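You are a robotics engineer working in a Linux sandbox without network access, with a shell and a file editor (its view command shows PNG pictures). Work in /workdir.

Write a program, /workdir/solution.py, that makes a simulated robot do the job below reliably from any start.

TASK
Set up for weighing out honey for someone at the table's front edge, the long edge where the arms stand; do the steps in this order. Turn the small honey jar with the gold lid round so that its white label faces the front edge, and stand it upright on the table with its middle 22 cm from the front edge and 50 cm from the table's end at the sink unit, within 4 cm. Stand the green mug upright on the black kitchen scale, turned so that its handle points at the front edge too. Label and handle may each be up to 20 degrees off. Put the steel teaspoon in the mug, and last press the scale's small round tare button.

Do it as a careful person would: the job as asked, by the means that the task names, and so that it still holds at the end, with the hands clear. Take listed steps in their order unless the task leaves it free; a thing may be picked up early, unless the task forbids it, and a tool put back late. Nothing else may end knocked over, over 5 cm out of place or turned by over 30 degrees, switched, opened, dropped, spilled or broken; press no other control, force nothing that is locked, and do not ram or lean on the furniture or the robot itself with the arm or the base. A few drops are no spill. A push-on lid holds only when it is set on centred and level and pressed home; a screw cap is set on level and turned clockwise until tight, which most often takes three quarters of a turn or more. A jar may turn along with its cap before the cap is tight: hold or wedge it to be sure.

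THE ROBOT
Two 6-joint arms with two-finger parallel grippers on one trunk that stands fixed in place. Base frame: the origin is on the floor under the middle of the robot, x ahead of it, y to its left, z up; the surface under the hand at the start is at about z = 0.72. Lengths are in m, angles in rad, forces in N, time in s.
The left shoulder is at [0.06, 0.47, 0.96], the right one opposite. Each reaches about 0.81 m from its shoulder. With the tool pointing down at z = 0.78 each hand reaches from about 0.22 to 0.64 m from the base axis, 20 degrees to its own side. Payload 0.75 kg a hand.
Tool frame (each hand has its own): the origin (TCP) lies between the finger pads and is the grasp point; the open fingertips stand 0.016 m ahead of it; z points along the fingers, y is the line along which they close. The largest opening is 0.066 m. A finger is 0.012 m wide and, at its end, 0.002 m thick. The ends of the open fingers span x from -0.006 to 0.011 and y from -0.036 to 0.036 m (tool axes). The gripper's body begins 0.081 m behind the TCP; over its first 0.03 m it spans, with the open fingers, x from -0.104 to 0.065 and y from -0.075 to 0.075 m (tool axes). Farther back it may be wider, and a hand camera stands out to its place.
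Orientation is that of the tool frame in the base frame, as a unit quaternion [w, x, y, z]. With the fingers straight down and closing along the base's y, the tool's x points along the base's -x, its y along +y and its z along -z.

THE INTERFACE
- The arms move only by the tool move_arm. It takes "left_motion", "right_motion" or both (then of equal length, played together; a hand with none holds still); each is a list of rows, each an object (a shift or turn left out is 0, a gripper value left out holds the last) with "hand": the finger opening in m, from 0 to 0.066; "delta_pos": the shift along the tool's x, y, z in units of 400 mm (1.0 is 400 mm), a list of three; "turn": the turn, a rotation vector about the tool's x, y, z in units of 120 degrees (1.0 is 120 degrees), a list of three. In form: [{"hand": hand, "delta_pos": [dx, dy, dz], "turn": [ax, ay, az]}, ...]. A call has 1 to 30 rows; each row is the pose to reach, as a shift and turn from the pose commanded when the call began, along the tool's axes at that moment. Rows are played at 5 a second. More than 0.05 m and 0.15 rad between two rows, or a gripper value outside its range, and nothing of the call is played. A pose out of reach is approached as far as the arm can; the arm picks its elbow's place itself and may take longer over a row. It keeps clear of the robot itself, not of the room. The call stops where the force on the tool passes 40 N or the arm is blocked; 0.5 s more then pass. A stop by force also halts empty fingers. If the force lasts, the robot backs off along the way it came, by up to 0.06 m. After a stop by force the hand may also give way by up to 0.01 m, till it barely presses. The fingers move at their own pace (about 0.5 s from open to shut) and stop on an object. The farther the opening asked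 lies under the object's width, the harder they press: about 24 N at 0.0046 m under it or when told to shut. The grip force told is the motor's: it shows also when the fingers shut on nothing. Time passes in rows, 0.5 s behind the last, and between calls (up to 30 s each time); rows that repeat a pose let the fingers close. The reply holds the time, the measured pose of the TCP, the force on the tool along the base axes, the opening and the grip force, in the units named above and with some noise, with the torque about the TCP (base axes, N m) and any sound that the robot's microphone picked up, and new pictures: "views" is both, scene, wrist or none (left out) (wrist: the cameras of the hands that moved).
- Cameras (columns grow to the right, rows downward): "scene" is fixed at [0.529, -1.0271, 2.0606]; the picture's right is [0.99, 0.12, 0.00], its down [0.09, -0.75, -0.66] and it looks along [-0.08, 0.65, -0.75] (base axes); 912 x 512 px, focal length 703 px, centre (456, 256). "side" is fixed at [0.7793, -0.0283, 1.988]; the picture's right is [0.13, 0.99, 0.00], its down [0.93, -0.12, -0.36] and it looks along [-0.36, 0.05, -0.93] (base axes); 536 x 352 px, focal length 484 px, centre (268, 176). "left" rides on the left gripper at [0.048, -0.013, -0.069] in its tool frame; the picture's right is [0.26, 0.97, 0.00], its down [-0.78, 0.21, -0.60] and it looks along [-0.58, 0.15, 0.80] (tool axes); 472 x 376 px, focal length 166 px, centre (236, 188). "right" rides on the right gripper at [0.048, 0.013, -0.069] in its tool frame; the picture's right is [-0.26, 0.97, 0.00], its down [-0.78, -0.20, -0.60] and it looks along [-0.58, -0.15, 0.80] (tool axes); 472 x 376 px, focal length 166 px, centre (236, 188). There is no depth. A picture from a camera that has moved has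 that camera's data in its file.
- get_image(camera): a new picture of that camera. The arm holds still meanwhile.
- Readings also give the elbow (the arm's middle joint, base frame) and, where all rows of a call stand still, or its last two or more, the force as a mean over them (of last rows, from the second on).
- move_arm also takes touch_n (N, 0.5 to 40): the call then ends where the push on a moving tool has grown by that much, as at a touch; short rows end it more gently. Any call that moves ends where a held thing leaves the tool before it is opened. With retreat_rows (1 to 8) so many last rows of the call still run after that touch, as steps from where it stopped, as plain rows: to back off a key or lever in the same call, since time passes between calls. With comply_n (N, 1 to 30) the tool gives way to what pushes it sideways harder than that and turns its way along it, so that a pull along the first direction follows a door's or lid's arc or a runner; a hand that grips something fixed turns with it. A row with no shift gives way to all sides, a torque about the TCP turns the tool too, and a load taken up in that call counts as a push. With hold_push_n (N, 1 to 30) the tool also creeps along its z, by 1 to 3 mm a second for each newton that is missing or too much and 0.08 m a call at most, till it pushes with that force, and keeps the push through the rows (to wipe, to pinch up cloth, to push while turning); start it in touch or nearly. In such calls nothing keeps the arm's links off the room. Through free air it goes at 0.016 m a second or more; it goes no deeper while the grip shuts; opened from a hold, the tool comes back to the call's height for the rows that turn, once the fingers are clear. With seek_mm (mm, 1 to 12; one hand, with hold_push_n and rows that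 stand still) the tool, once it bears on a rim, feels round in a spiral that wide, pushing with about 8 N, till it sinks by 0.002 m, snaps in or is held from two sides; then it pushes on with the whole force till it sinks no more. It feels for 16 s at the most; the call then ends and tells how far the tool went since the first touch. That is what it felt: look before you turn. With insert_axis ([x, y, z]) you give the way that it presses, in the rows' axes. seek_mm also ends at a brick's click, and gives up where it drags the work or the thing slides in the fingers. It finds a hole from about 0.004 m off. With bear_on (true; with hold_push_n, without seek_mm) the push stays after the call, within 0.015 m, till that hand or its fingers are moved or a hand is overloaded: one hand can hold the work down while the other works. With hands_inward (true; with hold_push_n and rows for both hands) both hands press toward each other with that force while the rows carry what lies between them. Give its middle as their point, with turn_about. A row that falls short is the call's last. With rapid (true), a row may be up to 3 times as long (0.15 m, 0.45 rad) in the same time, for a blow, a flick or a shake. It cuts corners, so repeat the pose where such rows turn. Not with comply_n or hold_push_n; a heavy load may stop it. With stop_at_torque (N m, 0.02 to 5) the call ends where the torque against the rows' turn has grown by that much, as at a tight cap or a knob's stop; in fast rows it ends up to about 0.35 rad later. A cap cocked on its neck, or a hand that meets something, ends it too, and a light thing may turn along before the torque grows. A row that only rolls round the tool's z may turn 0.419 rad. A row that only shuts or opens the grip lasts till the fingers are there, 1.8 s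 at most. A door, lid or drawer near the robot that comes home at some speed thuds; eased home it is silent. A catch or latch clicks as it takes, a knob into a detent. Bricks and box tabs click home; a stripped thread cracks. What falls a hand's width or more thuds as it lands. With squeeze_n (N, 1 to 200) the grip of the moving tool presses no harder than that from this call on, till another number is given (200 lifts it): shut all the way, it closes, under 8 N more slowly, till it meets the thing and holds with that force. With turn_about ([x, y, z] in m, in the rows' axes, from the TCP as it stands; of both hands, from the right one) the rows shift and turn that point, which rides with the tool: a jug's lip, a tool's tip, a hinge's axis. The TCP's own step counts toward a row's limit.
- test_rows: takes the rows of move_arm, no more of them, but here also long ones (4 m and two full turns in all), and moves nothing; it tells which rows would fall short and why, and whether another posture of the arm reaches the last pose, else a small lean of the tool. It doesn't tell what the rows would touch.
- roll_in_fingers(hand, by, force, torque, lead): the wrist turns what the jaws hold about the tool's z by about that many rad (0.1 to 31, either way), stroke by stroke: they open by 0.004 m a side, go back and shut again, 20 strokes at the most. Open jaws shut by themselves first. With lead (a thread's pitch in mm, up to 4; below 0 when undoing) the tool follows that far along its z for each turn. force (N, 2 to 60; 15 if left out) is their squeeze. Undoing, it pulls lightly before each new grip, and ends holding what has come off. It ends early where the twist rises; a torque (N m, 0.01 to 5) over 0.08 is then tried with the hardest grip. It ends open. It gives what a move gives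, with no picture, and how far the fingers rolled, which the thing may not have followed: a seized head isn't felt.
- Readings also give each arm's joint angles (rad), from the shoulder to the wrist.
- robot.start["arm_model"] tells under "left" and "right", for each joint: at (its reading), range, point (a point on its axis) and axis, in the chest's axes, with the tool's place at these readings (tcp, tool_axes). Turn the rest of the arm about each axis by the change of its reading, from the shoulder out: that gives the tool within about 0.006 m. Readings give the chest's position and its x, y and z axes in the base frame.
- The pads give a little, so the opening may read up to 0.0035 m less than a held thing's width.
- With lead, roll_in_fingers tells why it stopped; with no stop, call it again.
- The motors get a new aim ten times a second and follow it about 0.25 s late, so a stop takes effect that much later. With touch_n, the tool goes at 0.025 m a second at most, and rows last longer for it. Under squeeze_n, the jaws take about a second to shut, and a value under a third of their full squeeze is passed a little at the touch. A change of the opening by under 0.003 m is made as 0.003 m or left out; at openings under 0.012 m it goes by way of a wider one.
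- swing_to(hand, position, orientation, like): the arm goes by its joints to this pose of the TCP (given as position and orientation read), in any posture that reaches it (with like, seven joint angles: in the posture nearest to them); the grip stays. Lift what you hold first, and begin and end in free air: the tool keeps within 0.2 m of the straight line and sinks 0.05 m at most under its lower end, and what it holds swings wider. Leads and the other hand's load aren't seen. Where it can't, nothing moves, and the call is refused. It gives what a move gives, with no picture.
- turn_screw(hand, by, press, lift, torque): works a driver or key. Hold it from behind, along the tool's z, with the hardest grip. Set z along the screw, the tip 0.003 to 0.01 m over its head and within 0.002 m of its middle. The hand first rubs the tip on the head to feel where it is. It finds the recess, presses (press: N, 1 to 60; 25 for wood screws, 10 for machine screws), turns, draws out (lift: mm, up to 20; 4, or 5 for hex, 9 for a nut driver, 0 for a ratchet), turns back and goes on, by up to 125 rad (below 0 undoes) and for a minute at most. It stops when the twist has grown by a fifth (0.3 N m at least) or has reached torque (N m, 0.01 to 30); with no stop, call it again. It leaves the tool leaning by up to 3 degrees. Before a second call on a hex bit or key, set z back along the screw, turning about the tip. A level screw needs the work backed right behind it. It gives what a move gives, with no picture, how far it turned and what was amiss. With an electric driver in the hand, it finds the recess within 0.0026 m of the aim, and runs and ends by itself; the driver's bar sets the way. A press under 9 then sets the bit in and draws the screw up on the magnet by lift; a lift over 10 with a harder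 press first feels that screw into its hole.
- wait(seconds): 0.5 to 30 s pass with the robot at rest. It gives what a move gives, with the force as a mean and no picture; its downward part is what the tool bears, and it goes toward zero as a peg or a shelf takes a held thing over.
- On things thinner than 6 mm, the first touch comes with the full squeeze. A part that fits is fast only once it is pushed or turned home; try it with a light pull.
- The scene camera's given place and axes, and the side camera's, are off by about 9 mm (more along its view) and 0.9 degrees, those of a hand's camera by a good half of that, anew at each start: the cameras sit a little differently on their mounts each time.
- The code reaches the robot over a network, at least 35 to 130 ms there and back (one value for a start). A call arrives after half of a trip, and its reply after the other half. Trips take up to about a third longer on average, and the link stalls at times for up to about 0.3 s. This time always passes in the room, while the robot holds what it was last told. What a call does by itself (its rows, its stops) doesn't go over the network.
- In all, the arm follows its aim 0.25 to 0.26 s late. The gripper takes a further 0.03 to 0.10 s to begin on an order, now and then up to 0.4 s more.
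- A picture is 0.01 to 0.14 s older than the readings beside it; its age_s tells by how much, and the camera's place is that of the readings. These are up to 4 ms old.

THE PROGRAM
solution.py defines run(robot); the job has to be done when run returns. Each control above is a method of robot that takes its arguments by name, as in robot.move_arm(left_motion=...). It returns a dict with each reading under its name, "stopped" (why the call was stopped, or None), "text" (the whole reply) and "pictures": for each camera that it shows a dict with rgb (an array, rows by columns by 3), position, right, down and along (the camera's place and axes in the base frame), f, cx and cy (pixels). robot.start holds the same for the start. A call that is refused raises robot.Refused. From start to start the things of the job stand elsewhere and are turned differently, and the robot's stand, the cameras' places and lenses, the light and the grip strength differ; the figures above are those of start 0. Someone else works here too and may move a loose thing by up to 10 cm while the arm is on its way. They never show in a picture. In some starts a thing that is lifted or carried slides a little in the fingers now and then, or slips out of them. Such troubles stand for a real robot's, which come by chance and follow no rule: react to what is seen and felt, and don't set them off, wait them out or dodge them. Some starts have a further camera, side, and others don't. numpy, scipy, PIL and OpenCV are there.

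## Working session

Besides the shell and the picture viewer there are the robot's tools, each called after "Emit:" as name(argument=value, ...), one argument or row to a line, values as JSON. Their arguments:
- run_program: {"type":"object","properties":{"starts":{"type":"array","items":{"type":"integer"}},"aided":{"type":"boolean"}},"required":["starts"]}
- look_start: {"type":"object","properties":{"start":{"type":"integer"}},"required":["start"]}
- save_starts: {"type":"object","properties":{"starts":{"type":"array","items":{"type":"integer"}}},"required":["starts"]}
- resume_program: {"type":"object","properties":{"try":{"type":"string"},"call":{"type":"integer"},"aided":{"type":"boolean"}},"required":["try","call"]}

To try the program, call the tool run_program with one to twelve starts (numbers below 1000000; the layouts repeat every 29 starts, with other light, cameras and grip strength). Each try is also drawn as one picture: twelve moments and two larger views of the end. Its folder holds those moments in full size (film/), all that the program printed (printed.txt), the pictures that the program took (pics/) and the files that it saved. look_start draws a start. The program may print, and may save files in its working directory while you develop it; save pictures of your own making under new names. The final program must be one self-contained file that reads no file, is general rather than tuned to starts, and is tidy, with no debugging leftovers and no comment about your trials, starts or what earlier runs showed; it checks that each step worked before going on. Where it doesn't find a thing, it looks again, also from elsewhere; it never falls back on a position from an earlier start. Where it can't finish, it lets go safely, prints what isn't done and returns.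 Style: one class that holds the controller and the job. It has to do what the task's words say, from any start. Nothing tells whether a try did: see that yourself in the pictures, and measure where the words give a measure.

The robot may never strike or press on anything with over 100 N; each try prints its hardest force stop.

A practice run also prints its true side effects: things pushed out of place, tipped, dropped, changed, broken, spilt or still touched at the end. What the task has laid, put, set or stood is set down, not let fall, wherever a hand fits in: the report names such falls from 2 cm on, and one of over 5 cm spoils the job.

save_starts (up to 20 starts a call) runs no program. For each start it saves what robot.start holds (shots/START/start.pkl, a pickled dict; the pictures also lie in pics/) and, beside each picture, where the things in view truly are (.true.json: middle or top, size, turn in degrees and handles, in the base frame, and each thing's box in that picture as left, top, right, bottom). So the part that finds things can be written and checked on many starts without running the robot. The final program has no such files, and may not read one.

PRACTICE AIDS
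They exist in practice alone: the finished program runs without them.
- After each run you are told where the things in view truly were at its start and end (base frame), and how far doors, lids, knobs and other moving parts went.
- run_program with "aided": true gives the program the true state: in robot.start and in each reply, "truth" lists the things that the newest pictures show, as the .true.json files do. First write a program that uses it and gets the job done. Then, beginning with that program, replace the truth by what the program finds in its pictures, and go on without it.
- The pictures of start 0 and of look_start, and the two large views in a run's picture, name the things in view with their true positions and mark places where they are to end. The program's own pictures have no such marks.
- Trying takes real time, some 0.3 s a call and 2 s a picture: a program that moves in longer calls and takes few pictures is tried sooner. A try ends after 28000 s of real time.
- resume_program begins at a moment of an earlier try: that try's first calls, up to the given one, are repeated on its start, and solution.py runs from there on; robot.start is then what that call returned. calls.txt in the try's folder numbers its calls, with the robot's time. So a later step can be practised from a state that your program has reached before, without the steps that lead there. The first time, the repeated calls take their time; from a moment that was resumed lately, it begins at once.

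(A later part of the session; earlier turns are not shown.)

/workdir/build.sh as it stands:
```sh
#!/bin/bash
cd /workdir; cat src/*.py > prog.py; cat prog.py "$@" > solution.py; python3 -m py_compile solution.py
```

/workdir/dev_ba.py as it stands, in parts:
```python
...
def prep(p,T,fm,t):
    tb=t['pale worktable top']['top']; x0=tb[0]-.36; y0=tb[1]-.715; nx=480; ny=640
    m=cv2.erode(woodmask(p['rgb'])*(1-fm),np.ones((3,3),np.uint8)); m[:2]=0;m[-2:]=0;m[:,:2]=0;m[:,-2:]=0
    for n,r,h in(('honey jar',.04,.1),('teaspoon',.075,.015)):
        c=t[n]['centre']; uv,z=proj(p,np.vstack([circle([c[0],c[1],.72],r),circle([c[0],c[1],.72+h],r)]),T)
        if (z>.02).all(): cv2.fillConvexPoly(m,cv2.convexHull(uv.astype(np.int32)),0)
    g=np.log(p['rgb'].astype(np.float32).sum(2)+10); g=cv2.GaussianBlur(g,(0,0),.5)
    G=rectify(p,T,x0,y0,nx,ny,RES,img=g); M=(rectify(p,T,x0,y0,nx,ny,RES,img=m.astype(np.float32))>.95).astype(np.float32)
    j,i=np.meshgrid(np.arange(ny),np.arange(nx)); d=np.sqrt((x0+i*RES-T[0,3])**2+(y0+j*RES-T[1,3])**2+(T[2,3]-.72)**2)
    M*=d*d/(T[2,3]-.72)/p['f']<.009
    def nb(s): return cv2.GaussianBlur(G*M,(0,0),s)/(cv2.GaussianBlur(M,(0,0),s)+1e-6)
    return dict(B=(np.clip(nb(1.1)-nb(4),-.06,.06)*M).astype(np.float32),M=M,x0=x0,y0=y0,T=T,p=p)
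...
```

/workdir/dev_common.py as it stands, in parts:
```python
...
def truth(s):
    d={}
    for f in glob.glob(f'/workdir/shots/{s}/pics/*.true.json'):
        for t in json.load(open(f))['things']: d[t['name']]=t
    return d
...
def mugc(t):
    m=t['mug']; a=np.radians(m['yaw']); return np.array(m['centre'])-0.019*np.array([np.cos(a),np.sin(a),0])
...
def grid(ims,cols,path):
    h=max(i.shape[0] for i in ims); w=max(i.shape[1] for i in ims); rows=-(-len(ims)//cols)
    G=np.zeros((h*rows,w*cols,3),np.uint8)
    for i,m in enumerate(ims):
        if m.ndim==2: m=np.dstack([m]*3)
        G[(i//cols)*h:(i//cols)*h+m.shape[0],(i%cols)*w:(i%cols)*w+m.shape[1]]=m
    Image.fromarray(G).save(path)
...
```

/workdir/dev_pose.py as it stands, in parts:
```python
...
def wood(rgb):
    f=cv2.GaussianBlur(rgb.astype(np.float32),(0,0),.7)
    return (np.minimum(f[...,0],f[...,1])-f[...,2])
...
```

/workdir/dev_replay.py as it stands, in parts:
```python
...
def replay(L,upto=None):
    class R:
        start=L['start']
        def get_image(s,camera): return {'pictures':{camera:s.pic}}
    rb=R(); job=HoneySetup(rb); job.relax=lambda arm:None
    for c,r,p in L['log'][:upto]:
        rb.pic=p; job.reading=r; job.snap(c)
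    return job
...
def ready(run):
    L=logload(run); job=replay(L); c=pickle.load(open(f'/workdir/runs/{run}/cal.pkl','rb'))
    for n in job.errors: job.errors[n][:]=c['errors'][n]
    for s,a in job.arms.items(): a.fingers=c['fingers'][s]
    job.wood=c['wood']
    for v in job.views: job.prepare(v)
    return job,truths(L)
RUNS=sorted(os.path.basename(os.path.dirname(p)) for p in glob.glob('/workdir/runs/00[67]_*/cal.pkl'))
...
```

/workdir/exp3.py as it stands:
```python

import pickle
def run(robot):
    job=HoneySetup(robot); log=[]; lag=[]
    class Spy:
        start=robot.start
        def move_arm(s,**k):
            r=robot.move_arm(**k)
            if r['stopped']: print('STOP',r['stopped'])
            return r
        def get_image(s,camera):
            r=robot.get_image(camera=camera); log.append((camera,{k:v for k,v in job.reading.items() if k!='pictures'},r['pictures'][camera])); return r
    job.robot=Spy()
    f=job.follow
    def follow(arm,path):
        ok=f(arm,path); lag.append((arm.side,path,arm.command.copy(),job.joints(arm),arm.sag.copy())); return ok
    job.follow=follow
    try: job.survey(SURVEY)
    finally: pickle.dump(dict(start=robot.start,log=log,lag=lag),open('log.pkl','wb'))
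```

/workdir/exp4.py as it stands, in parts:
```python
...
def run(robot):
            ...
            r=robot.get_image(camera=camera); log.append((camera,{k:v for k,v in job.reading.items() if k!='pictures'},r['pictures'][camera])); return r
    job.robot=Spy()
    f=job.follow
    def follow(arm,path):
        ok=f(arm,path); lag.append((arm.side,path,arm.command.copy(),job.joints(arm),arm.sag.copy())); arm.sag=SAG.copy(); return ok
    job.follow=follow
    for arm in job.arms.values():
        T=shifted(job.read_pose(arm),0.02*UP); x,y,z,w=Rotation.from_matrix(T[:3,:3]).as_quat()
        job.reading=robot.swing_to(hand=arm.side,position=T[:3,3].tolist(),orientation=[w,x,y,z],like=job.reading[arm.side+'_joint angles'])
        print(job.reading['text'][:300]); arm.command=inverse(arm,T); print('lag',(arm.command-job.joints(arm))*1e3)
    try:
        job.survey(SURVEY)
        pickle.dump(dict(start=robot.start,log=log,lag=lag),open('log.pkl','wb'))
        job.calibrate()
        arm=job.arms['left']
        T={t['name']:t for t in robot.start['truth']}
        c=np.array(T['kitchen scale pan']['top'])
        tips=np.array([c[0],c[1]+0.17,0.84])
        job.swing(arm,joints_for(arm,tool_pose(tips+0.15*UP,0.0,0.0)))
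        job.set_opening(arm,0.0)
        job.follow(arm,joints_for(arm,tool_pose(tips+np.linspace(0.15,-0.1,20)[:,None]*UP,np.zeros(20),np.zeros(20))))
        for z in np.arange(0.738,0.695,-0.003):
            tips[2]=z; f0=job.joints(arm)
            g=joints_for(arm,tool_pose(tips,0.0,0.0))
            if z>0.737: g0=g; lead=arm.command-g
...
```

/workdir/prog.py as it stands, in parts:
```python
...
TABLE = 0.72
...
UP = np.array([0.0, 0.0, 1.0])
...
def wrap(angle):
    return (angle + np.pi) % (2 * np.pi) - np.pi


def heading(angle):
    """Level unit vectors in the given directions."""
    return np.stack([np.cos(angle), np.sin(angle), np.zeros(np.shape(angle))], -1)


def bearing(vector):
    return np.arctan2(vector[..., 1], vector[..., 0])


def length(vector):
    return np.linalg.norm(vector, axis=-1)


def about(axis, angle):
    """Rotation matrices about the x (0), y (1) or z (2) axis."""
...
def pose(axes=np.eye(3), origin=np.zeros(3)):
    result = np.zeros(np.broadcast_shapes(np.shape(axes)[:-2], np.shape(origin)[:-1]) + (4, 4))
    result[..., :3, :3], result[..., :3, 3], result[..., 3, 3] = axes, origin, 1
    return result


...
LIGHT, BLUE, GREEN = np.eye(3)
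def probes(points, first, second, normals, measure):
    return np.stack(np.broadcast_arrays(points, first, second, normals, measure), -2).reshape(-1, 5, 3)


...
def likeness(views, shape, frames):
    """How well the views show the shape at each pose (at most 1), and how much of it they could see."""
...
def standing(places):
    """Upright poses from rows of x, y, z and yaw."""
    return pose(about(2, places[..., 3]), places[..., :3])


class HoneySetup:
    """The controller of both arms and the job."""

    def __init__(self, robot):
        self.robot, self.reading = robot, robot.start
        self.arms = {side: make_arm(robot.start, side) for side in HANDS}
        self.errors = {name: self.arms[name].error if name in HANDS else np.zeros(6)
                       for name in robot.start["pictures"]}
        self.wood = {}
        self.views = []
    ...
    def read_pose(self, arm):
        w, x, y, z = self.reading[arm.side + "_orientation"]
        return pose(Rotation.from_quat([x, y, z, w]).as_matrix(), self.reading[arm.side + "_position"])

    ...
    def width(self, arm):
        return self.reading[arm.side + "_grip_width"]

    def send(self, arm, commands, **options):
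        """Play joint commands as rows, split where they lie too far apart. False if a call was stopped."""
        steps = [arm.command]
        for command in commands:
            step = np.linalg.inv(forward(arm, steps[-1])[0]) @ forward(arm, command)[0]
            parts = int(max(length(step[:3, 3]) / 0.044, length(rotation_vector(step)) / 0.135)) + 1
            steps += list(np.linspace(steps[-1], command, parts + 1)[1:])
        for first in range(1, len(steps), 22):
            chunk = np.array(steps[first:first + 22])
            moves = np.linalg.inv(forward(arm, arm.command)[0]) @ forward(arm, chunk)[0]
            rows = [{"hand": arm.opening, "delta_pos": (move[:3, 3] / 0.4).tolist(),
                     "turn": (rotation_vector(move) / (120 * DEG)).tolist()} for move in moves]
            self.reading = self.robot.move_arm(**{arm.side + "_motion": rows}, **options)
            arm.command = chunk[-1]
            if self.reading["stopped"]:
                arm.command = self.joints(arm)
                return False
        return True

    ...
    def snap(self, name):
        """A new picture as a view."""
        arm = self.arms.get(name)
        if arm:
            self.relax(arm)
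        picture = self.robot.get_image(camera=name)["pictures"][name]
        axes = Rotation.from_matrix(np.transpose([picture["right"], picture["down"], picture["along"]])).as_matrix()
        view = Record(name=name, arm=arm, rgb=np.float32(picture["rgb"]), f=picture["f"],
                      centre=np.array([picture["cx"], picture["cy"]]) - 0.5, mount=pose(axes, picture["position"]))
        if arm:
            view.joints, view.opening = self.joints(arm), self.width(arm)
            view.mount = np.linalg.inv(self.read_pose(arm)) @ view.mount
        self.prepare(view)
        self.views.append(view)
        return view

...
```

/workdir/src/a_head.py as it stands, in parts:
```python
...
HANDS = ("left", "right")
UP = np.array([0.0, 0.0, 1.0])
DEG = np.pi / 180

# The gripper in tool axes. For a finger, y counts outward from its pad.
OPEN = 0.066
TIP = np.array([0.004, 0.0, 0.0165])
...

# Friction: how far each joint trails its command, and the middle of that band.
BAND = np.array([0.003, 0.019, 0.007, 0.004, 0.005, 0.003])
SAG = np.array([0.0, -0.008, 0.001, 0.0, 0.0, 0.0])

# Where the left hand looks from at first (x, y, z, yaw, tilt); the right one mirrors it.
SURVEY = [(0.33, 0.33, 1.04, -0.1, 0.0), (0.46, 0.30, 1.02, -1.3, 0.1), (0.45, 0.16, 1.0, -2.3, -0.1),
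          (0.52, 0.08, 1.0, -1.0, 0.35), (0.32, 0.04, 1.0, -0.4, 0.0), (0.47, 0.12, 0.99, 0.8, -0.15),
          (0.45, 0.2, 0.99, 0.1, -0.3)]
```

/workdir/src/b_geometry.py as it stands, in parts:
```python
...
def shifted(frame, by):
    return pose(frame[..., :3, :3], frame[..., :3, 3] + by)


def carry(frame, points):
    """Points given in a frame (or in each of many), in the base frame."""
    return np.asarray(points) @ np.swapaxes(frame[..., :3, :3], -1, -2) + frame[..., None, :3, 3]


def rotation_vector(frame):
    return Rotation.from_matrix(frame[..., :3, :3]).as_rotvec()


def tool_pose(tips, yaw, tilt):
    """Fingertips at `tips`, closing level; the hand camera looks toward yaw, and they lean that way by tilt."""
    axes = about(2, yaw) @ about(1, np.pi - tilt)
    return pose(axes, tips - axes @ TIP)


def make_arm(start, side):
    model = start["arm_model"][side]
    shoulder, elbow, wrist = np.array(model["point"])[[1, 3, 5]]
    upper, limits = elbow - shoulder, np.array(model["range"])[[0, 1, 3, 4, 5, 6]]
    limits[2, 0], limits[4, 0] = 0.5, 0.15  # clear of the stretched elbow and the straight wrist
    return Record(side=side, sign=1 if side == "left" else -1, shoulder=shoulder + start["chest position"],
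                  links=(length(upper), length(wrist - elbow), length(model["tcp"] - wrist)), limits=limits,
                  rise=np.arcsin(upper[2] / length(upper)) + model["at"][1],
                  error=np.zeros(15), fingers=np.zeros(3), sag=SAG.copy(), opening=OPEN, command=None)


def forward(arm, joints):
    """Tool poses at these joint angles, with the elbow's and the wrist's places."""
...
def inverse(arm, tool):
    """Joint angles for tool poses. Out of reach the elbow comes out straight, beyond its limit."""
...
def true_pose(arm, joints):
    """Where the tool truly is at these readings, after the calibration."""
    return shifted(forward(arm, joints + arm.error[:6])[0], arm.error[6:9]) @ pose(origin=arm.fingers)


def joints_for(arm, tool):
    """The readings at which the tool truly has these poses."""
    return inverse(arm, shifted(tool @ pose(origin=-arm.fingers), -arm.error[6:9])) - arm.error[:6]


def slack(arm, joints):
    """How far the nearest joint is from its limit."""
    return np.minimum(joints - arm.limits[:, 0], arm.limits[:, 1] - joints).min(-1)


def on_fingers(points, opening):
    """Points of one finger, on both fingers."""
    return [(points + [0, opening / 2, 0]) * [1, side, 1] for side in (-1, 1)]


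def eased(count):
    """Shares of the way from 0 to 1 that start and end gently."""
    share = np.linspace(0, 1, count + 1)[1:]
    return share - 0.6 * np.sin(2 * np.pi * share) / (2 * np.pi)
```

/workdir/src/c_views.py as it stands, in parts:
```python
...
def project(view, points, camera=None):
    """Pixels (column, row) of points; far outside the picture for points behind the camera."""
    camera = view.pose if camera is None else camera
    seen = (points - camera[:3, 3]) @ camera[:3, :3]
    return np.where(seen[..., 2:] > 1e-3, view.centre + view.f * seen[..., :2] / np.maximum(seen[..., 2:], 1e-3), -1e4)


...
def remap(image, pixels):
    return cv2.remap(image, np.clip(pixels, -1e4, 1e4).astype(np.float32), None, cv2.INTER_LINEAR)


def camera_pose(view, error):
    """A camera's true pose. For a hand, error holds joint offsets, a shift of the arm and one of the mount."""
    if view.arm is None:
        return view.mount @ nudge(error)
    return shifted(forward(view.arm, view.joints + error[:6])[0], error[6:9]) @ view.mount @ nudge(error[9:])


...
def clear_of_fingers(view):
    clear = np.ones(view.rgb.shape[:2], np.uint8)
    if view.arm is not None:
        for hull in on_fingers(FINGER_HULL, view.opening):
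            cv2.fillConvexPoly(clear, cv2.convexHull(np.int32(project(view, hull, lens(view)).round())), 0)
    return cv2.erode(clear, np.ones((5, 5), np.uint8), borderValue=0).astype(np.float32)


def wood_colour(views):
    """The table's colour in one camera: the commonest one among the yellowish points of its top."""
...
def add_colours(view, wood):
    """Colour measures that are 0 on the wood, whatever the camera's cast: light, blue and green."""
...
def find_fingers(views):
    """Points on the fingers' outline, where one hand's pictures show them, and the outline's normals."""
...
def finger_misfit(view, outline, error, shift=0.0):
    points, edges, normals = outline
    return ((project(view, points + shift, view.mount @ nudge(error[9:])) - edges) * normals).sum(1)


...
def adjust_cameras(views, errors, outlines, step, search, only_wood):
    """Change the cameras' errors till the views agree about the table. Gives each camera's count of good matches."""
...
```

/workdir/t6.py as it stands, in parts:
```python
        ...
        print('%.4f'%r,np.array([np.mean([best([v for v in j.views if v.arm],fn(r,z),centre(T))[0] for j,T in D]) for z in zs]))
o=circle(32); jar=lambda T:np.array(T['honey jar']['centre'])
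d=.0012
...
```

```bash
cd /workdir && cat > t7.py <<'EOF'
from dev_replay import *
from dev_common import mugc
D=[ready(r) for r in RUNS]
def fuse(getP,chan):
    A=0;W=0
    for j,T in D:
        P,N=getP(T)
        for v in j.views:
            if not v.arm: continue
            px=project(v,P); d=v.pose[:3,3]-P; f=np.clip((d*N).sum(-1)/length(d)-.3,0,1)**2/length(d)**2*remap(v.clear,px)
            A=A+f[...,None]*remap(chan(v),px); W=W+f
    return A/(W[...,None]+1e-9)
az,z=np.meshgrid(np.radians(np.arange(-180,180,.5)),np.arange(.1,0,-.0004))
def jar(T):
    t=T['honey jar']; n=heading(az+np.radians(t['yaw']-90)); return np.array([*t['centre'][:2],TABLE])+.035*n+z[...,None]*UP,n
a=np.uint8(np.clip(fuse(jar,lambda v:v.rgb)*1.4,0,255))
for k in range(0,720,60): a[:8,k]=255
for k in range(0,250,25): a[k,:8]=255
r,z2=np.meshgrid(np.arange(0,.1,.0004),np.arange(.1,0,-.0004))
def mug(s):
    def f(T):
        y=np.radians(T['mug']['yaw']); return np.array([*mugc(T)[:2],TABLE])+r[...,None]*heading(y)+z2[...,None]*UP,heading(y+s*np.pi/2)
    return f
b=np.uint8(np.clip((fuse(mug(1),lambda v:v.green[...,None].repeat(3,2))+fuse(mug(-1),lambda v:v.green[...,None].repeat(3,2)))*150,0,255))
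for k in range(0,250,25): b[k,:8]=255; b[:8,k]=255
x,y=np.meshgrid(np.arange(-.08,.08,.00025),np.arange(-.025,.025,.00025))
def sp(h):
    def f(T):
        t=T['teaspoon']; a=np.radians(t['yaw']); return np.array([*t['centre'][:2],TABLE+h])+x[...,None]*heading(a)+y[...,None]*heading(a+np.pi/2),UP
    return f
c=[np.uint8(np.clip(fuse(sp(h),lambda v:v.blue[...,None].repeat(3,2))*300,0,255)) for h in (.002,.006,.010,.014)]
for m in c:
    for k in range(0,640,40): m[:8,k]=255
x2,y2=np.meshgrid(np.arange(-.125,.125,.0005),np.arange(-.1,.1,.0005))
def sc(T):
    t=T['kitchen scale']; return np.array([*t['centre'][:2],.7385])+np.dstack([x2,y2,0*x2]),UP
d=np.uint8(np.clip(fuse(sc,lambda v:v.rgb)*1.3,0,255))
G=np.zeros((1060,1280,3),np.uint8); G[:250,:720]=a[:250]; G[:250,730:980]=b[:250,:250]
for i,m in enumerate(c): G[255+(i//2)*200:455+(i//2)*200,(i%2)*640:(i%2)*640+640]=m[:200,:640]
G[660:,:500]=d[:400,:500]
grid([G],1,'v/shapes.png')
# spoon height profile
for s in np.arange(-.065,.07,.01):
    out=[]
    hs=np.arange(0,.018,.001); w=.007 if s<.02 else .018
    for h in hs:
        sh=probes(np.array([s,0,h]),np.array([s,w,h]),np.array([s,-w,h]),UP,1.5*BLUE)
        out.append(np.mean([max(likeness([v for v in j.views if v.arm],sh,standing(np.array([[*(np.array(T['teaspoon']['centre'][:2])+o*heading(np.radians(T['teaspoon']['yaw']+90))[:2]),TABLE,np.radians(T['teaspoon']['yaw'])] for o in np.linspace(-.003,.003,7)])))[0]) for j,T in D]))
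    print(round(s,3),hs[np.argmax(out)],round(max(out),2))
EOF
python3 t7.py
```

```text
-0.065 0.002 0.21
-0.055 0.002 0.29
-0.045 0.002 0.3
-0.035 0.004 0.29
-0.025 0.006 0.28
-0.015 0.008 0.27
-0.005 0.01 0.23
0.005 0.012 0.19
0.015 0.013000000000000001 0.22
0.025 0.013000000000000001 0.33
0.035 0.011 0.43
0.045 0.009000000000000001 0.47
0.055 0.01 0.5
0.065 0.008 0.43
```

View /workdir/v/shapes.png

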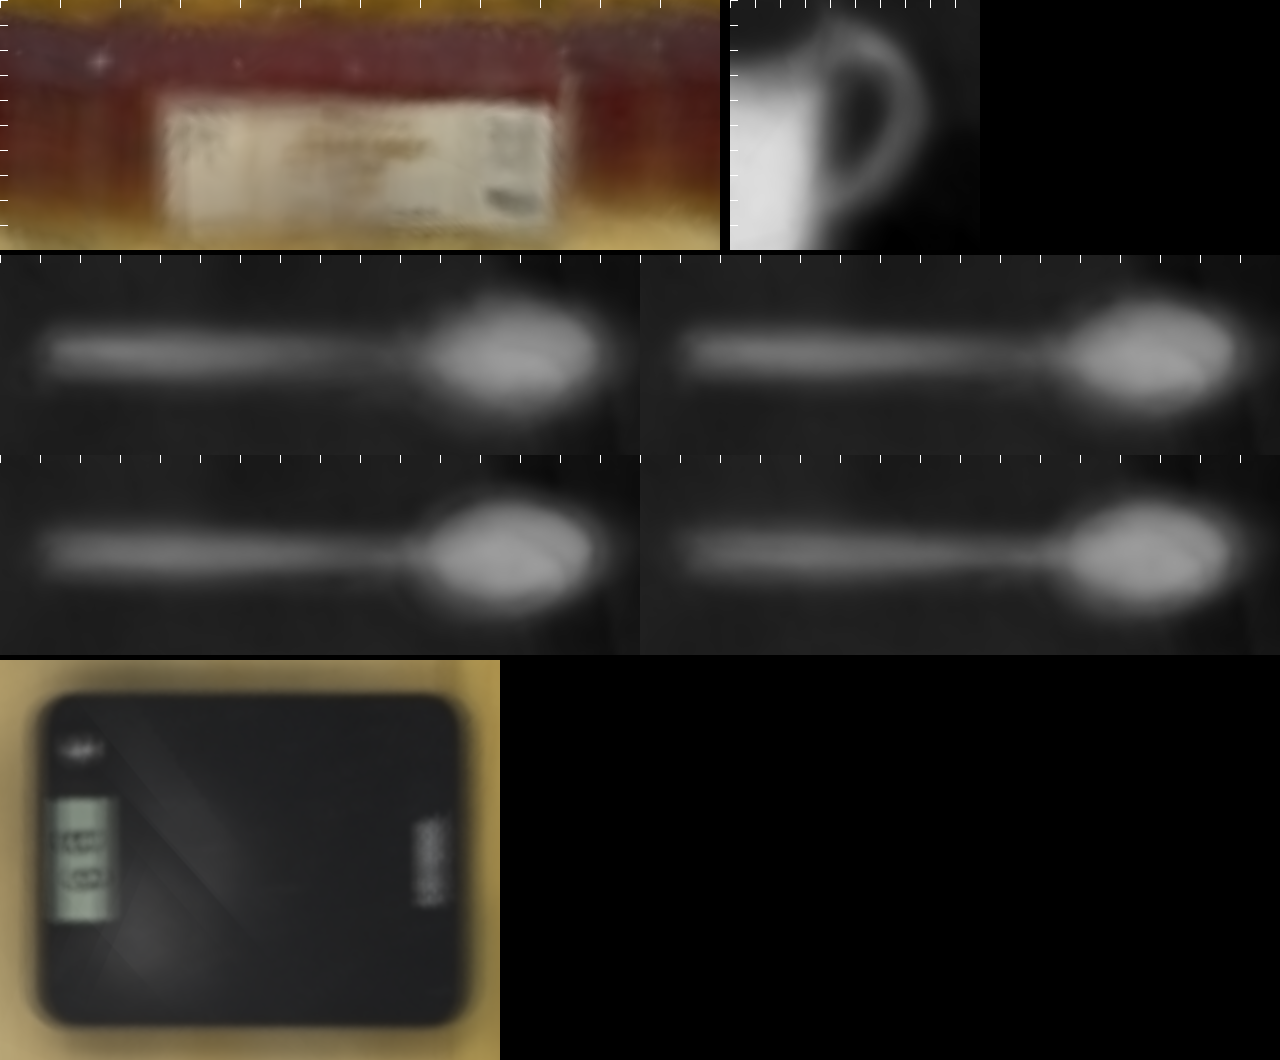

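```bash
cd /workdir
cat > src/d_find.py <<'EOF'


# ---------------------------------------------------------------- finding things
# A shape is a table of probes. Each says: in this colour measure, this point of the thing stands out
# against these two others, for a camera on the side of this normal. `gap` sets how far apart they lie.
# Each function gives the probes that hold however the thing is turned, and then all of them.

def probes(points, first, second, normals, measure):
    return np.stack(np.broadcast_arrays(points, first, second, normals, measure), -2).reshape(-1, 5, 3)


def edge(points, across, normals, measure):
    return probes(points - across, points + across, points + 1.5 * across, normals, measure)


def ridge(points, across, normals, measure):
    return probes(points, points + across, points - across, normals, measure)


def circle(count):
    return heading(np.linspace(0, 2 * np.pi, count, endpoint=False))


def outline(points, out, low, high, gap, measure):
    """The silhouette of an upright prism: its far upper and its near lower edge."""
    return np.vstack([edge(points + high * UP, gap * out, -out, measure),
                      edge(points + low * UP, gap * (out - UP), out, measure)])


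def table_shape(gap):
    """From the corner of the front edge and the end at the sink unit."""
    along = np.linspace(0.02, 0.6, 12)[:, None]
    return (probes(0.02 * (X + Y), 0.02 * (Y - X), 0.02 * (X - Y), UP, -2 * BLUE),
            np.vstack([edge(1.4 * along * Y, -gap * X, UP, -3 * BLUE), edge(along * X, -gap * Y, UP, -3 * BLUE)]))


def panel_shape(gap):
    """The scale's display and button, from the scale's middle."""
    sides = np.array([[x, y, 0] for x in (-1, 1) for y in (-0.8, 0, 0.8)] + [[x, y, 0] for x in (-0.5, 0.5) for y in (-1, 1)])
    button = edge(BUTTON + 0.003 * circle(4), (0.003 + gap) * circle(4), UP, 2 * LIGHT)
    return button, np.vstack([button, edge(DISPLAY + sides * DISPLAY_HALF, gap * np.trunc(sides), UP, 2 * LIGHT)])


def scale_shape(gap):
    sides = np.array([point for share in (-0.7, 0, 0.7) for sign in (-1, 1) for point in ([sign, share, 0], [share, sign, 0])])
    return (probes(0.065 * circle(12), 0.145 * circle(12), 0.15 * circle(12), UP, BLUE - LIGHT),
            np.vstack([outline(sides * SCALE_HALF, np.trunc(sides), 0.006, SCALE_TOP, gap, BLUE - LIGHT), panel_shape(gap)[1]]))


def kettle_shape(gap):
    lid = edge(0.062 * circle(16) + 0.2 * UP, (0.01 + gap) * circle(16), UP, BLUE - LIGHT)
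    return lid, None


def kettle_base_shape(gap):
    return outline(0.085 * circle(16), circle(16), 0.004, 0.018, gap, BLUE - LIGHT), None


def jar_shape(gap):
    out = circle(32)
    return np.vstack([outline(0.029 * out, out, 0.086, 0.0965, gap, GREEN - 2 * BLUE),
                      probes(0.033 * out + 0.071 * UP, 0.097 * UP, 0.04 * out, out, -3 * GREEN)[::2]]), None


def mug_shape(gap):
    out = circle(16)
    rim = 0.037 * out + MUG_HEIGHT * UP
    body = [edge(rim, max(gap, 0.003) * out, -out, 2 * BLUE - GREEN),
            probes(0.039 * out + 0.06 * UP, MUG_HEIGHT * UP, -0.015 * out + MUG_HEIGHT * UP, out, 3 * GREEN)]
    if gap < 0.003:
        body += [ridge(rim, 0.003 * out, UP, 3 * LIGHT)] * 2
    else:
        body += [edge(rim, gap * (out - UP), out, -3 * GREEN)]
    return np.vstack(body), np.vstack(body + [ridge(MUG_HANDLE, (0.008 + gap) * Y, X + 0.7 * UP, 3 * GREEN)] * 2)


def spoon_shape(gap):
    """From the middle of the bowl, with the handle toward -x."""
    out = circle(10)
    bowl = 0.01 * UP
    return (ridge(bowl, 0.027 * circle(8)[:4], UP, 2 * BLUE),
            np.vstack([ridge(SPOON_HANDLE, (0.005 + gap) * Y, UP, 3 * BLUE), edge(SPOON_HANDLE[0] - 0.005 * X, -2 * gap * X, UP, 3 * BLUE),
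                       edge(bowl + out * [0.021, 0.0135, 0], 1.5 * gap * out, UP, 3 * BLUE)[out[:, 0] > -0.9]]))


# The shape of each thing, and the step of the search for it.
SHAPES = {"table": (table_shape, 0.012), "scale": (scale_shape, 0.012), "panel": (panel_shape, 0.004),
          "kettle": (kettle_shape, 0.012), "kettle base": (kettle_base_shape, 0.012),
          "jar": (jar_shape, 0.007), "mug": (mug_shape, 0.008), "spoon": (spoon_shape, 0.005)}


def likeness(views, shape, frames):
    """How well the views show the shape at each pose (at most 1), and how much of it they could see."""
    points = np.float32(np.insert(shape[:, :3].reshape(-1, 3), 3, 1, axis=1))
    normals, measures = np.float32(shape[:, 3]), np.float32(shape[:, 4])
    total, seen = np.zeros((2, len(frames)))
    for view in views:
        lens_matrix = np.array([[view.f, 0, view.centre[0]], [0, view.f, view.centre[1]], [0, 0, 1]])
        eye = np.float32(np.einsum("ni,nij->nj", view.pose[:3, 3] - frames[:, :3, 3], frames[:, :3, :3]))
        matrices = np.float32(lens_matrix @ np.linalg.inv(view.pose)[:3] @ frames)
        for part in np.array_split(np.arange(len(frames)), len(frames) // 1000 + 1):
            u, v, depth = np.moveaxis(matrices[part], 1, 0) @ points.T
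            depth = np.maximum(depth, 1e-4)
            values = cv2.remap(view.layers, u / depth, v / depth, cv2.INTER_LINEAR).reshape(len(part), -1, 3, 4)
            level = sum(values[..., k] * measures[:, k, None] for k in range(3))
            distance = length(eye[part])[:, None]
            facing = (eye[part] @ normals.T - (normals * points[::3, :3]).sum(1)) / distance
            weight = (values[..., 0, 3] * values[..., 1, 3] * values[..., 2, 3] * np.clip(4 * facing, 0, 1)
                      * np.minimum(view.f / distance / 600, 1) ** 2)
            total[part] += (weight * np.tanh(level[..., 0] - np.maximum(level[..., 1], level[..., 2]))).mean(1)
            seen[part] += weight.mean(1)
    return total / (seen + 0.05 * len(views) ** 0.5), seen


def standing(places):
    """Upright poses from rows of x, y, z and yaw."""
    return pose(about(2, places[..., 3]), places[..., :3])


def spread(*ranges):
    """All combinations of the values, as rows."""
    return np.stack(np.meshgrid(*ranges, indexing="ij"), -1).reshape(-1, len(ranges))


def locate(views, name, near, span, floor):
    """Search the views for a thing within span of a place. floor gives the height on which it would stand."""
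    make_shape, gap = SHAPES[name]
    core, whole = make_shape(gap)
    size = length(whole[:, 0, :2]).max() if whole is not None else np.inf
    places = spread(*(middle + np.arange(-half, half + gap, gap) for middle, half in zip(near, span)), [0], [0])
    places[:, 2] = floor(places)
    places = places[np.argsort(-likeness(views, core, standing(places))[0])[:150]]
    if whole is not None:
        places = (places[:, None] + spread([0], [0], [0], np.arange(-np.pi, np.pi, 1.3 * gap / size))).reshape(-1, 4)
        places = places[np.argsort(-likeness(views, whole, standing(places))[0])]
    place, five = places[0], np.linspace(-1, 1, 5)
    for gap in np.geomspace(gap, 0.0012, 4).tolist() + [0.0012]:
        core, whole = make_shape(gap)
        places = place + spread(five, five, [0], five / size if whole is not None else [0]) * gap * 0.7
        scores, seen = likeness(views, core if whole is None else whole, standing(places))
        place = places[scores.argmax()]
    core, whole = make_shape(0.004)
    scores, seen = likeness(views, core if whole is None else whole, standing(place[None]))
    return Record(place=place, score=scores[0], seen=seen[0])


def label_direction(views, place):
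    """Where the middle of the jar's label faces, and how wide the range is that the views leave for it."""
    out = circle(120)
    wall = place[:3] + JAR_RADIUS * out + np.array([0.03, 0.04, 0.05])[:, None, None] * UP
    white, seen = np.zeros((2, len(out)))
    for view in views:
        eye = view.pose[:3, 3] - wall
        values = remap(view.layers, project(view, wall))
        weight = (values[..., 3] * np.clip(3 * (eye * out).sum(-1) / length(eye) - 0.7, 0, 1)
                  * np.minimum(view.f / length(eye) / 600, 1) ** 2)
        white += (weight * np.tanh(5 * (values[..., :3] @ (BLUE + GREEN + 0.3 * LIGHT) - 0.25))).mean(0)
        seen += weight.mean(0)
    fit = np.where(out @ out.T > np.cos(LABEL_HALF), 1, -1) @ (white / (seen + 0.1))
    good = out[fit > fit.max() - 2]
    return bearing(good.sum(0)), len(good) * 2 * np.pi / len(out)
EOF
python3 - <<'EOF'
s=open('/workdir/src/a_head.py').read()
s=s.replace('''UP = np.array([0.0, 0.0, 1.0])
DEG = np.pi / 180
''','''X, Y, UP = LIGHT, BLUE, GREEN = np.eye(3)
DEG = np.pi / 180

# The things, each in its own axes: z up from its foot, x toward the label, the handle or the spoon's tip.
JAR_RADIUS, JAR_HEIGHT, LABEL_HALF = 0.035, 0.099, 98 * DEG
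MUG_RADIUS, MUG_HEIGHT = 0.039, 0.095
MUG_HANDLE = np.array([[0.05, 0, 0.088], [0.058, 0, 0.085], [0.066, 0, 0.076], [0.071, 0, 0.066],
                       [0.072, 0, 0.057], [0.067, 0, 0.04]])
SPOON_HANDLE = np.array([[x, 0, z] for x, z in zip(np.linspace(-0.113, -0.033, 9),
                                                   np.array([2, 2, 2.5, 4, 6, 8, 10, 12, 13]) / 1000)])
SCALE_HALF, SCALE_TOP = np.array([0.11, 0.085, 0]), 0.018
PAN, BUTTON = np.array([0.018, 0, SCALE_TOP]), np.array([-0.086, -0.055, 0.021])
DISPLAY, DISPLAY_HALF = np.array([-0.0865, 0, 0.0185]), np.array([0.0124, 0.0306, 0])
''')
open('/workdir/src/a_head.py','w').write(s)
EOF
./build.sh exp3.py
cat >> dev_replay.py <<'EOF'
from dev_common import mugc
def true_places(T):
    d={}
    t=T['pale worktable top']['top']; d['table']=[t[0]-.373,t[1]-.731,TABLE,0]
    c=np.array(T['kitchen scale']['centre']); d['scale']=d['panel']=[c[0],c[1],TABLE,np.radians(T['kitchen scale']['yaw']+90)]
    d['kettle']=[t[0]+.031,t[1]+.199,TABLE,0]; d['kettle base']=[t[0]+.102,t[1]-.14,TABLE,0]
    j=T['honey jar']; d['jar']=[*j['centre'][:2],j['centre'][2]-.048,np.radians(j['yaw']-90)]
    d['mug']=[*mugc(T)[:2],T['mug']['centre'][2]-.047,np.radians(T['mug']['yaw'])]
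    s=T['teaspoon']; a=np.radians(s['yaw']); d['spoon']=[*(np.array(s['centre'])+.048*heading(a))[:2],s['centre'][2]-.007,a]
    return {k:np.array(v,float) for k,v in d.items()}
EOF
cat > t8.py <<'EOF'
from dev_replay import *
import sys
np.set_printoptions(precision=1,suppress=True,linewidth=170)
D=[ready(r) for r in RUNS]
for name in sys.argv[1:] or ['table','scale','kettle','kettle base','jar','mug','spoon']:
    print(name)
    for run,(job,T) in zip(RUNS,D):
        P=true_places(T)[name]; t0=time.time()
        near,span=((.25,-.4),(.1,.3)) if name=='table' else ((.52,.05),(.28,.62))
        r=locate(job.views,name,near,span,lambda p:TABLE); extra=''
        if name=='jar': r.place[3],w=label_direction(job.views,r.place); extra='width %.0f'%(w/DEG)
        print('  ',run,(r.place-P)[:2]*1e3,'yaw %.1f score %.2f seen %.1f  %.1fs'%(wrap(r.place[3]-P[3])/DEG,r.score,r.seen,time.time()-t0),extra)
EOF
python3 t8.py
```

```text
table
   006_start0 [-6.8 -0.3] yaw 0.1 score 0.46 seen 2.3  1.2s 
   006_start3 [ 4.6 -0.1] yaw -0.4 score 0.59 seen 2.5  1.2s 
   006_start4 [-2.6  2.3] yaw -0.3 score 0.59 seen 2.4  1.3s 
   006_start6 [ 3.3 -3.9] yaw 0.5 score 0.53 seen 1.7  1.3s 
   006_start8 [4.  1.8] yaw 0.4 score 0.53 seen 2.5  1.3s 
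   006_start9 [7.9 2. ] yaw 0.5 score 0.49 seen 3.0  1.2s 
   007_start11 [ 3.1 -0.7] yaw 0.3 score 0.43 seen 2.5  1.3s 
scale
   006_start0 [-5.1 -0.5] yaw 0.3 score 0.79 seen 2.6  0.3s 
   006_start3 [ 9.  -1.7] yaw -0.3 score 0.78 seen 3.5  0.3s 
   006_start4 [-2.7  1.5] yaw 0.1 score 0.79 seen 2.9  0.3s 
   006_start6 [ 4.8 -2.1] yaw -0.4 score 0.79 seen 2.8  0.3s 
   006_start8 [0.6 1.1] yaw -0.3 score 0.80 seen 2.9  0.3s 
   006_start9 [5.4 1.3] yaw 0.4 score 0.76 seen 3.3  0.3s 
   007_start11 [1.9 1. ] yaw 0.8 score 0.78 seen 2.8  0.3s 
kettle
   006_start0 [-10.5  -0.3] yaw 0.0 score 0.48 seen 0.8  0.1s 
   006_start3 [7.5 0.6] yaw 0.0 score 0.47 seen 0.6  0.1s 
   006_start4 [3.2 3. ] yaw 0.0 score 0.51 seen 0.9  0.1s 
   006_start6 [-13.6  -5.4] yaw 0.0 score 0.60 seen 1.3  0.1s 
   006_start8 [-0.2 11.4] yaw 0.0 score 0.49 seen 0.6  0.1s 
   006_start9 [5.6 0.9] yaw 0.0 score 0.53 seen 1.1  0.1s 
   007_start11 [5.  8.9] yaw 0.0 score 0.51 seen 0.6  0.1s 
kettle base
   006_start0 [-11.3   1.6] yaw 0.0 score 0.48 seen 1.4  0.2s 
   006_start3 [10.  -2.1] yaw 0.0 score 0.43 seen 1.3  0.2s 
   006_start4 [-3.6 -2.2] yaw 0.0 score 0.35 seen 1.5  0.2s 
   006_start6 [-2.5 -7.4] yaw 0.0 score 0.43 seen 1.6  0.2s 
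   006_start8 [-5.2  4.6] yaw 0.0 score 0.44 seen 1.4  0.2s 
   006_start9 [-1.2  0.7] yaw 0.0 score 0.43 seen 1.3  0.2s 
   007_start11 [ 2.1 -1.8] yaw 0.0 score 0.44 seen 1.4  0.2s 
jar
   006_start0 [-6.6  0.7] yaw -0.5 score 0.50 seen 1.7  0.9s width 12
   006_start3 [ 9.4 -2.9] yaw -5.0 score 0.53 seen 1.7  0.9s width 9
   006_start4 [-2.5 -1.6] yaw 1.0 score 0.46 seen 1.3  0.9s width 9
   006_start6 [ 2.2 -0.8] yaw -5.0 score 0.45 seen 1.6  0.9s width 15
   006_start8 [0.1 1.2] yaw 3.5 score 0.53 seen 2.0  0.9s width 12
   006_start9 [5.3 1.5] yaw 2.5 score 0.52 seen 1.7  0.9s width 12
   007_start11 [ 2.3 -2.5] yaw -1.0 score 0.50 seen 1.7  0.9s width 9
mug
   006_start0 [-3.4  0.9] yaw 0.1 score 0.40 seen 1.4  0.8s 
   006_start3 [ 5.4 -3.5] yaw -0.4 score 0.38 seen 1.2  0.8s 
   006_start4 [-5.4 -0.3] yaw 1.6 score 0.45 seen 1.6  0.8s 
   006_start6 [ 3.4 -1.6] yaw 2.5 score 0.36 seen 0.9  0.8s 
   006_start8 [-1.6  2.6] yaw 1.1 score 0.39 seen 1.7  0.8s 
   006_start9 [4.6 1.1] yaw 0.6 score 0.33 seen 1.6  0.8s 
   007_start11 [-0.4 -2.6] yaw -3.9 score 0.29 seen 1.4  0.8s 
spoon
   006_start0 [-8.5 -2.4] yaw -0.2 score 0.55 seen 3.7  0.5s 
   006_start3 [ 9.7 -1.2] yaw -0.2 score 0.65 seen 4.3  0.5s 
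   006_start4 [-0.6 -0.5] yaw 0.1 score 0.66 seen 4.6  0.5s 
   006_start6 [-0.3 -1.2] yaw 0.1 score 0.72 seen 4.8  0.5s 
   006_start8 [-1.7 -0.1] yaw 1.3 score 0.55 seen 3.7  0.5s 
   006_start9 [2.8 0.5] yaw -0.7 score 0.53 seen 3.7  0.5s 
   007_start11 [ 2.4 -0.3] yaw 0.7 score 0.62 seen 2.7  0.5s 
```

```bash
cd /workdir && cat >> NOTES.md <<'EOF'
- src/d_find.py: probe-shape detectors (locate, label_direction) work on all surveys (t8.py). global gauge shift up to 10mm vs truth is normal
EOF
python3 - <<'EOF'
s=open('/workdir/src/a_head.py').read()
a=s.index('# Friction'); b=s.index('# Where the left hand looks')
s=s[:a]+'''# How far each joint trails its command, going backward and forward: close in, and more per metre of reach.
LAG = np.array([[-4, -5, -12, -4, -7, -5], [4, 2, 6, 4, 1, 5]]) / 1000
LAG_BY_REACH = np.array([[0, -80, 0, 0, 0, 0], [0, -18, 0, 0, 0, 0]]) / 1000

'''+s[b:]
s=s.replace('''
# How far each joint''','''# Slices of a finger (z, least and greatest x and y), and balls (x, y, z, radius) that cover the gripper's body.
FINGER_SLICES = [(0.0165, -0.002, 0.009, 0, 0.002), (0.001, -0.007, 0.012, 0.002, 0.01), (-0.014, -0.012, 0.014, 0.003, 0.017),
                 (-0.035, -0.02, 0.018, 0.005, 0.034), (-0.06, -0.03, 0.02, 0.005, 0.04)]
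BODY = np.array([(x, y, -0.093, 0.016) for x in (-0.018, 0.018) for y in (-0.06, -0.02, 0.02, 0.06)]
                + [(x, y, z, 0.012) for x in (-0.094, -0.06) for y in (-0.012, 0.012) for z in (-0.087, -0.11)]
                + [(0.053, y, z, 0.014) for y in (-0.02, 0.02) for z in (-0.072, -0.1)]
                + [(0, 0, z, 0.04) for z in (-0.135, -0.17, -0.21)])

# How far each joint''')
s=s.rstrip('\n')+'''

# For each thing: the opening to reach for it, the least and greatest width in the grip, and how far the hand stands back.
HANDLING = {"jar": Record(opening=OPEN, widths=(0.05, 0.064), back=0.045),
            "mug": Record(opening=0.04, widths=(0.0, 0.012), back=0.06),
            "spoon": Record(opening=0.035, widths=(0.003, 0.014), back=0.05)}
LIFT = 0.032
'''
open('/workdir/src/a_head.py','w').write(s)
s=open('/workdir/src/b_geometry.py').read()
s=s.replace("error=np.zeros(15), fingers=np.zeros(3), sag=SAG.copy(), opening=OPEN, command=None)","error=np.zeros(15), fingers=np.zeros(3), lag=LAG.copy(), opening=OPEN, command=None, adrift=True)")
s=s.replace('''def on_fingers(''','''def friction(arm, joints, lead):
    """The command's lead over the joints that moves them backward (-1) or forward (1), or leaves them at rest (0)."""
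    reach = length((forward(arm, joints)[2] - arm.shoulder)[:2])
    backward, onward = arm.lag + reach * LAG_BY_REACH
    return (onward + backward) / 2 + lead * (onward - backward) / 2


def on_fingers(''')
open('/workdir/src/b_geometry.py','w').write(s)
EOF
cat > src/e_plan.py <<'EOF'


# ---------------------------------------------------------------- room to move, and ways to grip

def prism(middle, top, half=(0, 0), radius=0.0, wall=None):
    """An upright block with rounded corners, or with a wall only, in its thing's axes."""
    return Record(middle=np.array(middle), top=top, half=np.array(half), radius=radius, wall=wall)


SOLIDS = {"table": [prism((0, 0), 0, (3, 3)), prism((0.5, -0.51), 0.185, (0.365, 0.5))],  # with the sink unit
          "robot": [prism((0, 0), 0.84, (0.18, 0.6))],
          "kettle": [prism((0, 0), 0.23, radius=0.15)],
          "kettle base": [prism((0, 0), 0.025, radius=0.088)],
          "scale": [prism((0, 0), SCALE_TOP, SCALE_HALF[:2] - 0.02, 0.02)],
          "jar": [prism((0, 0), JAR_HEIGHT, radius=JAR_RADIUS)],
          "mug": [prism((0, 0), MUG_HEIGHT, radius=0.0365, wall=0.003), prism((0.058, 0), 0.092, (0.012, 0), 0.008)],
          "spoon": [prism((0, 0), 0.014, (0.007, 0), 0.014), prism((-0.065, 0), 0.014, (0.047, 0), 0.005)],
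          "spoon in mug": [prism((0, 0), 0.145, radius=0.06)]}


def body_points(name):
    """Points on the outside of a thing that is carried."""
    if name == "spoon":
        return np.vstack([SPOON_HANDLE, circle(6) * [0.021, 0.0135, 0], SPOON_TIP])
    wall = np.vstack([(MUG_RADIUS if name == "mug" else JAR_RADIUS) * circle(12) + z * UP for z in (0, 0.06)])
    return np.vstack([wall, MUG_HANDLE]) if name == "mug" else wall


def distance_to(solids, place, points):
    """From points to a thing's solids; below 0 inside."""
    local = (points - place[:3]) @ about(2, place[3])
    distances = []
    for solid in solids:
        beyond = np.abs(local[..., :2] - solid.middle) - solid.half
        aside = length(np.maximum(beyond, 0)) + np.minimum(beyond.max(-1), 0) - solid.radius
        aside = aside if solid.wall is None else np.abs(aside) - solid.wall
        above = local[..., 2] - solid.top
        distances.append(np.hypot(np.maximum(aside, 0), np.maximum(above, 0)) + np.minimum(np.maximum(aside, above), 0))
    return np.min(distances, 0)


def room(places, arm, joints, opening, touching=(), load=None):
    """The least distance from the arm and its load to the things. The fingers may touch the things named."""
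    tool = true_pose(arm, joints)
    _, elbow, wrist = forward(arm, joints)
    corners = np.array([(x, y, z) for z, *box in FINGER_SLICES for x in box[:2] for y in box[2:]])
    fingers = carry(tool, np.vstack(on_fingers(corners, opening)))
    forearm = wrist[..., None, :] + np.linspace(0.2, 1, 5)[:, None] * (elbow - wrist)[..., None, :]
    balls, radii = np.concatenate([carry(tool, BODY[:, :3]), forearm], -2), np.append(BODY[:, 3], [0.04] * 5)
    least = np.full(joints.shape[:-1], np.inf)
    for name, place in places.items():
        if load and name == load.name:
            continue
        least = np.minimum(least, (distance_to(SOLIDS[name], place, balls) - radii).min(-1))
        finger_solids = SOLIDS[name][1:] if name == "table" and name in touching else SOLIDS[name] * (name not in touching)
        if finger_solids:
            least = np.minimum(least, distance_to(finger_solids, place, fingers).min(-1))
        if load:
            held = carry(tool @ np.linalg.inv(load.grip), body_points(load.name))
            least = np.minimum(least, distance_to(SOLIDS[name], place, held).min(-1))
    return least


def ahead(distance):
    """A step along the fingers."""
    return pose(origin=distance * UP)


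def grips(name):
    """Tool poses in a thing's axes (across the lid, astride the mug's wall, on the spoon's handle) and their costs."""
    yaws = np.arange(-180, 180, 15) * DEG
    if name == "jar":
        yaw, tilt = spread(yaws, np.array([-12, 0, 12, 24, 35]) * DEG).T
        return tool_pose(0.091 * UP, yaw, tilt) @ ahead(0.006), 0.5 * np.abs(tilt - 12 * DEG)
    if name == "mug":
        wall, side, tilt = spread(yaws[np.abs(yaws) > 50 * DEG], [-np.pi / 2, np.pi / 2], np.array([-12, 0, 12, 24]) * DEG).T
        return tool_pose(0.0365 * heading(wall) + 0.083 * UP, wall + side, tilt) @ ahead(0.013), 0.8 * np.abs(tilt)
    yaw, tilt = np.array([[180, -28], [180, -15], [180, 0], [0, 28], [0, 15], [0, 0]]).T * DEG
    tips = SPOON_GRIP * X + 0.0052 * np.abs(np.sin(tilt))[:, None] * UP
    return tool_pose(tips, yaw, tilt), np.array([0, 0.1, 0.2, 0.3, 0.35, 0.4])


def spoon_in_mug(mug):
    """Poses of the spoon with its tip on the mug's floor, leaning in any direction, and their costs."""
    yaw, lean = spread(np.arange(-180, 180, 15) * DEG, np.array([18, 8, -12]) * DEG).T
    axes = about(2, yaw) @ about(1, np.pi / 2 - lean)
    tips = mug[:3] + 0.045 * np.tan(lean)[:, None] * heading(yaw) + MUG_FLOOR * UP
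    return pose(axes, tips - axes @ SPOON_TIP), 0.5 * np.abs(lean - 18 * DEG)


def raised(arm, joints, angle):
    """The joints with the shoulder turned up and the tool turned as before."""
    tool, _, wrist = forward(arm, joints)
    return inverse(arm, shifted(tool, forward(arm, joints - angle * np.eye(6)[1])[2] - wrist))


def joint_path(corners, pace=0.085):
    """Straight from corner to corner in the joints."""
    legs = [a + eased(int(length((b - a) * [2.5, 2.5, 1.5, 1, 1, 1]) / pace) + 2)[:, None] * (b - a)
            for a, b in zip(corners, corners[1:]) if length(b - a) > 1e-3]
    return np.vstack(legs + [corners[-1]])


def straight(start, end, step=0.012):
    """Tool poses on the straight way between two."""
    turn = rotation_vector(np.linalg.inv(start) @ end)
    share = eased(int(max(length(end[:3, 3] - start[:3, 3]) / step, length(turn) / 0.06)) + 1)[:, None]
    return pose(start[:3, :3] @ Rotation.from_rotvec(share * turn).as_matrix(),
                start[:3, 3] + share * (end[:3, 3] - start[:3, 3]))


def upright_way(start, end):
    """Poses of a thing that is carried from one place to another and turned on the way."""
    count = int(max(length((end - start)[:3]) / 0.016, abs(end[3] - start[3]) / 0.085)) + 2
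    return standing(start + eased(count)[:, None] * (end - start))


def playable(arm, path):
    return slack(arm, path).min() > 0 and np.abs(np.diff(path, axis=0)).max(initial=0) < 0.3
EOF
python3 - <<'EOF'
s=open('/workdir/src/a_head.py').read()
s=s.replace("MUG_RADIUS, MUG_HEIGHT = 0.039, 0.095","MUG_RADIUS, MUG_HEIGHT, MUG_FLOOR = 0.039, 0.095, 0.01")
s=s.replace("SCALE_HALF, SCALE_TOP =","SPOON_TIP, SPOON_GRIP = np.array([0.022, 0, 0.009]), -0.086\nSCALE_HALF, SCALE_TOP =")
open('/workdir/src/a_head.py','w').write(s)
EOF
cat > src/f_control.py <<'EOF'


class Trouble(Exception):
    """A step did not go as planned."""


class HoneySetup:
    """The controller of both arms and the job."""

    def __init__(self, robot):
        self.robot, self.reading = robot, robot.start
        self.arms = {side: make_arm(robot.start, side) for side in HANDS}
        self.errors = {name: self.arms[name].error if name in HANDS else np.zeros(6)
                       for name in robot.start["pictures"]}
        self.wood = {}
        self.places = {"robot": np.zeros(4)}

    # ------------------------------------------------------------ moving an arm

    def read_pose(self, arm):
        w, x, y, z = self.reading[arm.side + "_orientation"]
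        return pose(Rotation.from_quat([x, y, z, w]).as_matrix(), self.reading[arm.side + "_position"])

    def joints(self, arm):
        return inverse(arm, self.read_pose(arm))

    def tool(self, arm):
        return true_pose(arm, self.joints(arm))

    def width(self, arm):
        return self.reading[arm.side + "_grip_width"]

    def at_rest(self, arm):
        """The command in the middle of the friction, under which the arm neither creeps nor presses."""
        return self.joints(arm) + friction(arm, self.joints(arm), 0)

    def anchor(self, arm):
        """Rows are steps from the last command, so that has to be known: set it outright, in free air."""
        arm.command = self.at_rest(arm)
        target = forward(arm, arm.command)[0]
        x, y, z, w = Rotation.from_matrix(target[:3, :3]).as_quat()
        self.reading = self.robot.swing_to(hand=arm.side, position=target[:3, 3].tolist(), orientation=[w, x, y, z],
                                           like=self.reading[arm.side + "_joint angles"])
        arm.adrift = False

    def send(self, arm, commands):
        """Play joint commands as rows, split where they lie too far apart."""
        steps = [arm.command]
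        for command in commands:
            step = np.linalg.inv(forward(arm, steps[-1])[0]) @ forward(arm, command)[0]
            parts = int(max(length(step[:3, 3]) / 0.044, length(rotation_vector(step)) / 0.135)) + 1
            steps += list(np.linspace(steps[-1], command, parts + 1)[1:])
        for chunk in np.array_split(np.array(steps[1:]), (len(steps) - 2) // 22 + 1):
            moves = np.linalg.inv(forward(arm, arm.command)[0]) @ forward(arm, chunk)[0]
            rows = [{"hand": arm.opening, "delta_pos": (move[:3, 3] / 0.4).tolist(),
                     "turn": (rotation_vector(move) / (120 * DEG)).tolist()} for move in moves]
            self.reading = self.robot.move_arm(**{arm.side + "_motion": rows})
            arm.command = chunk[-1]
            if self.reading["stopped"]:
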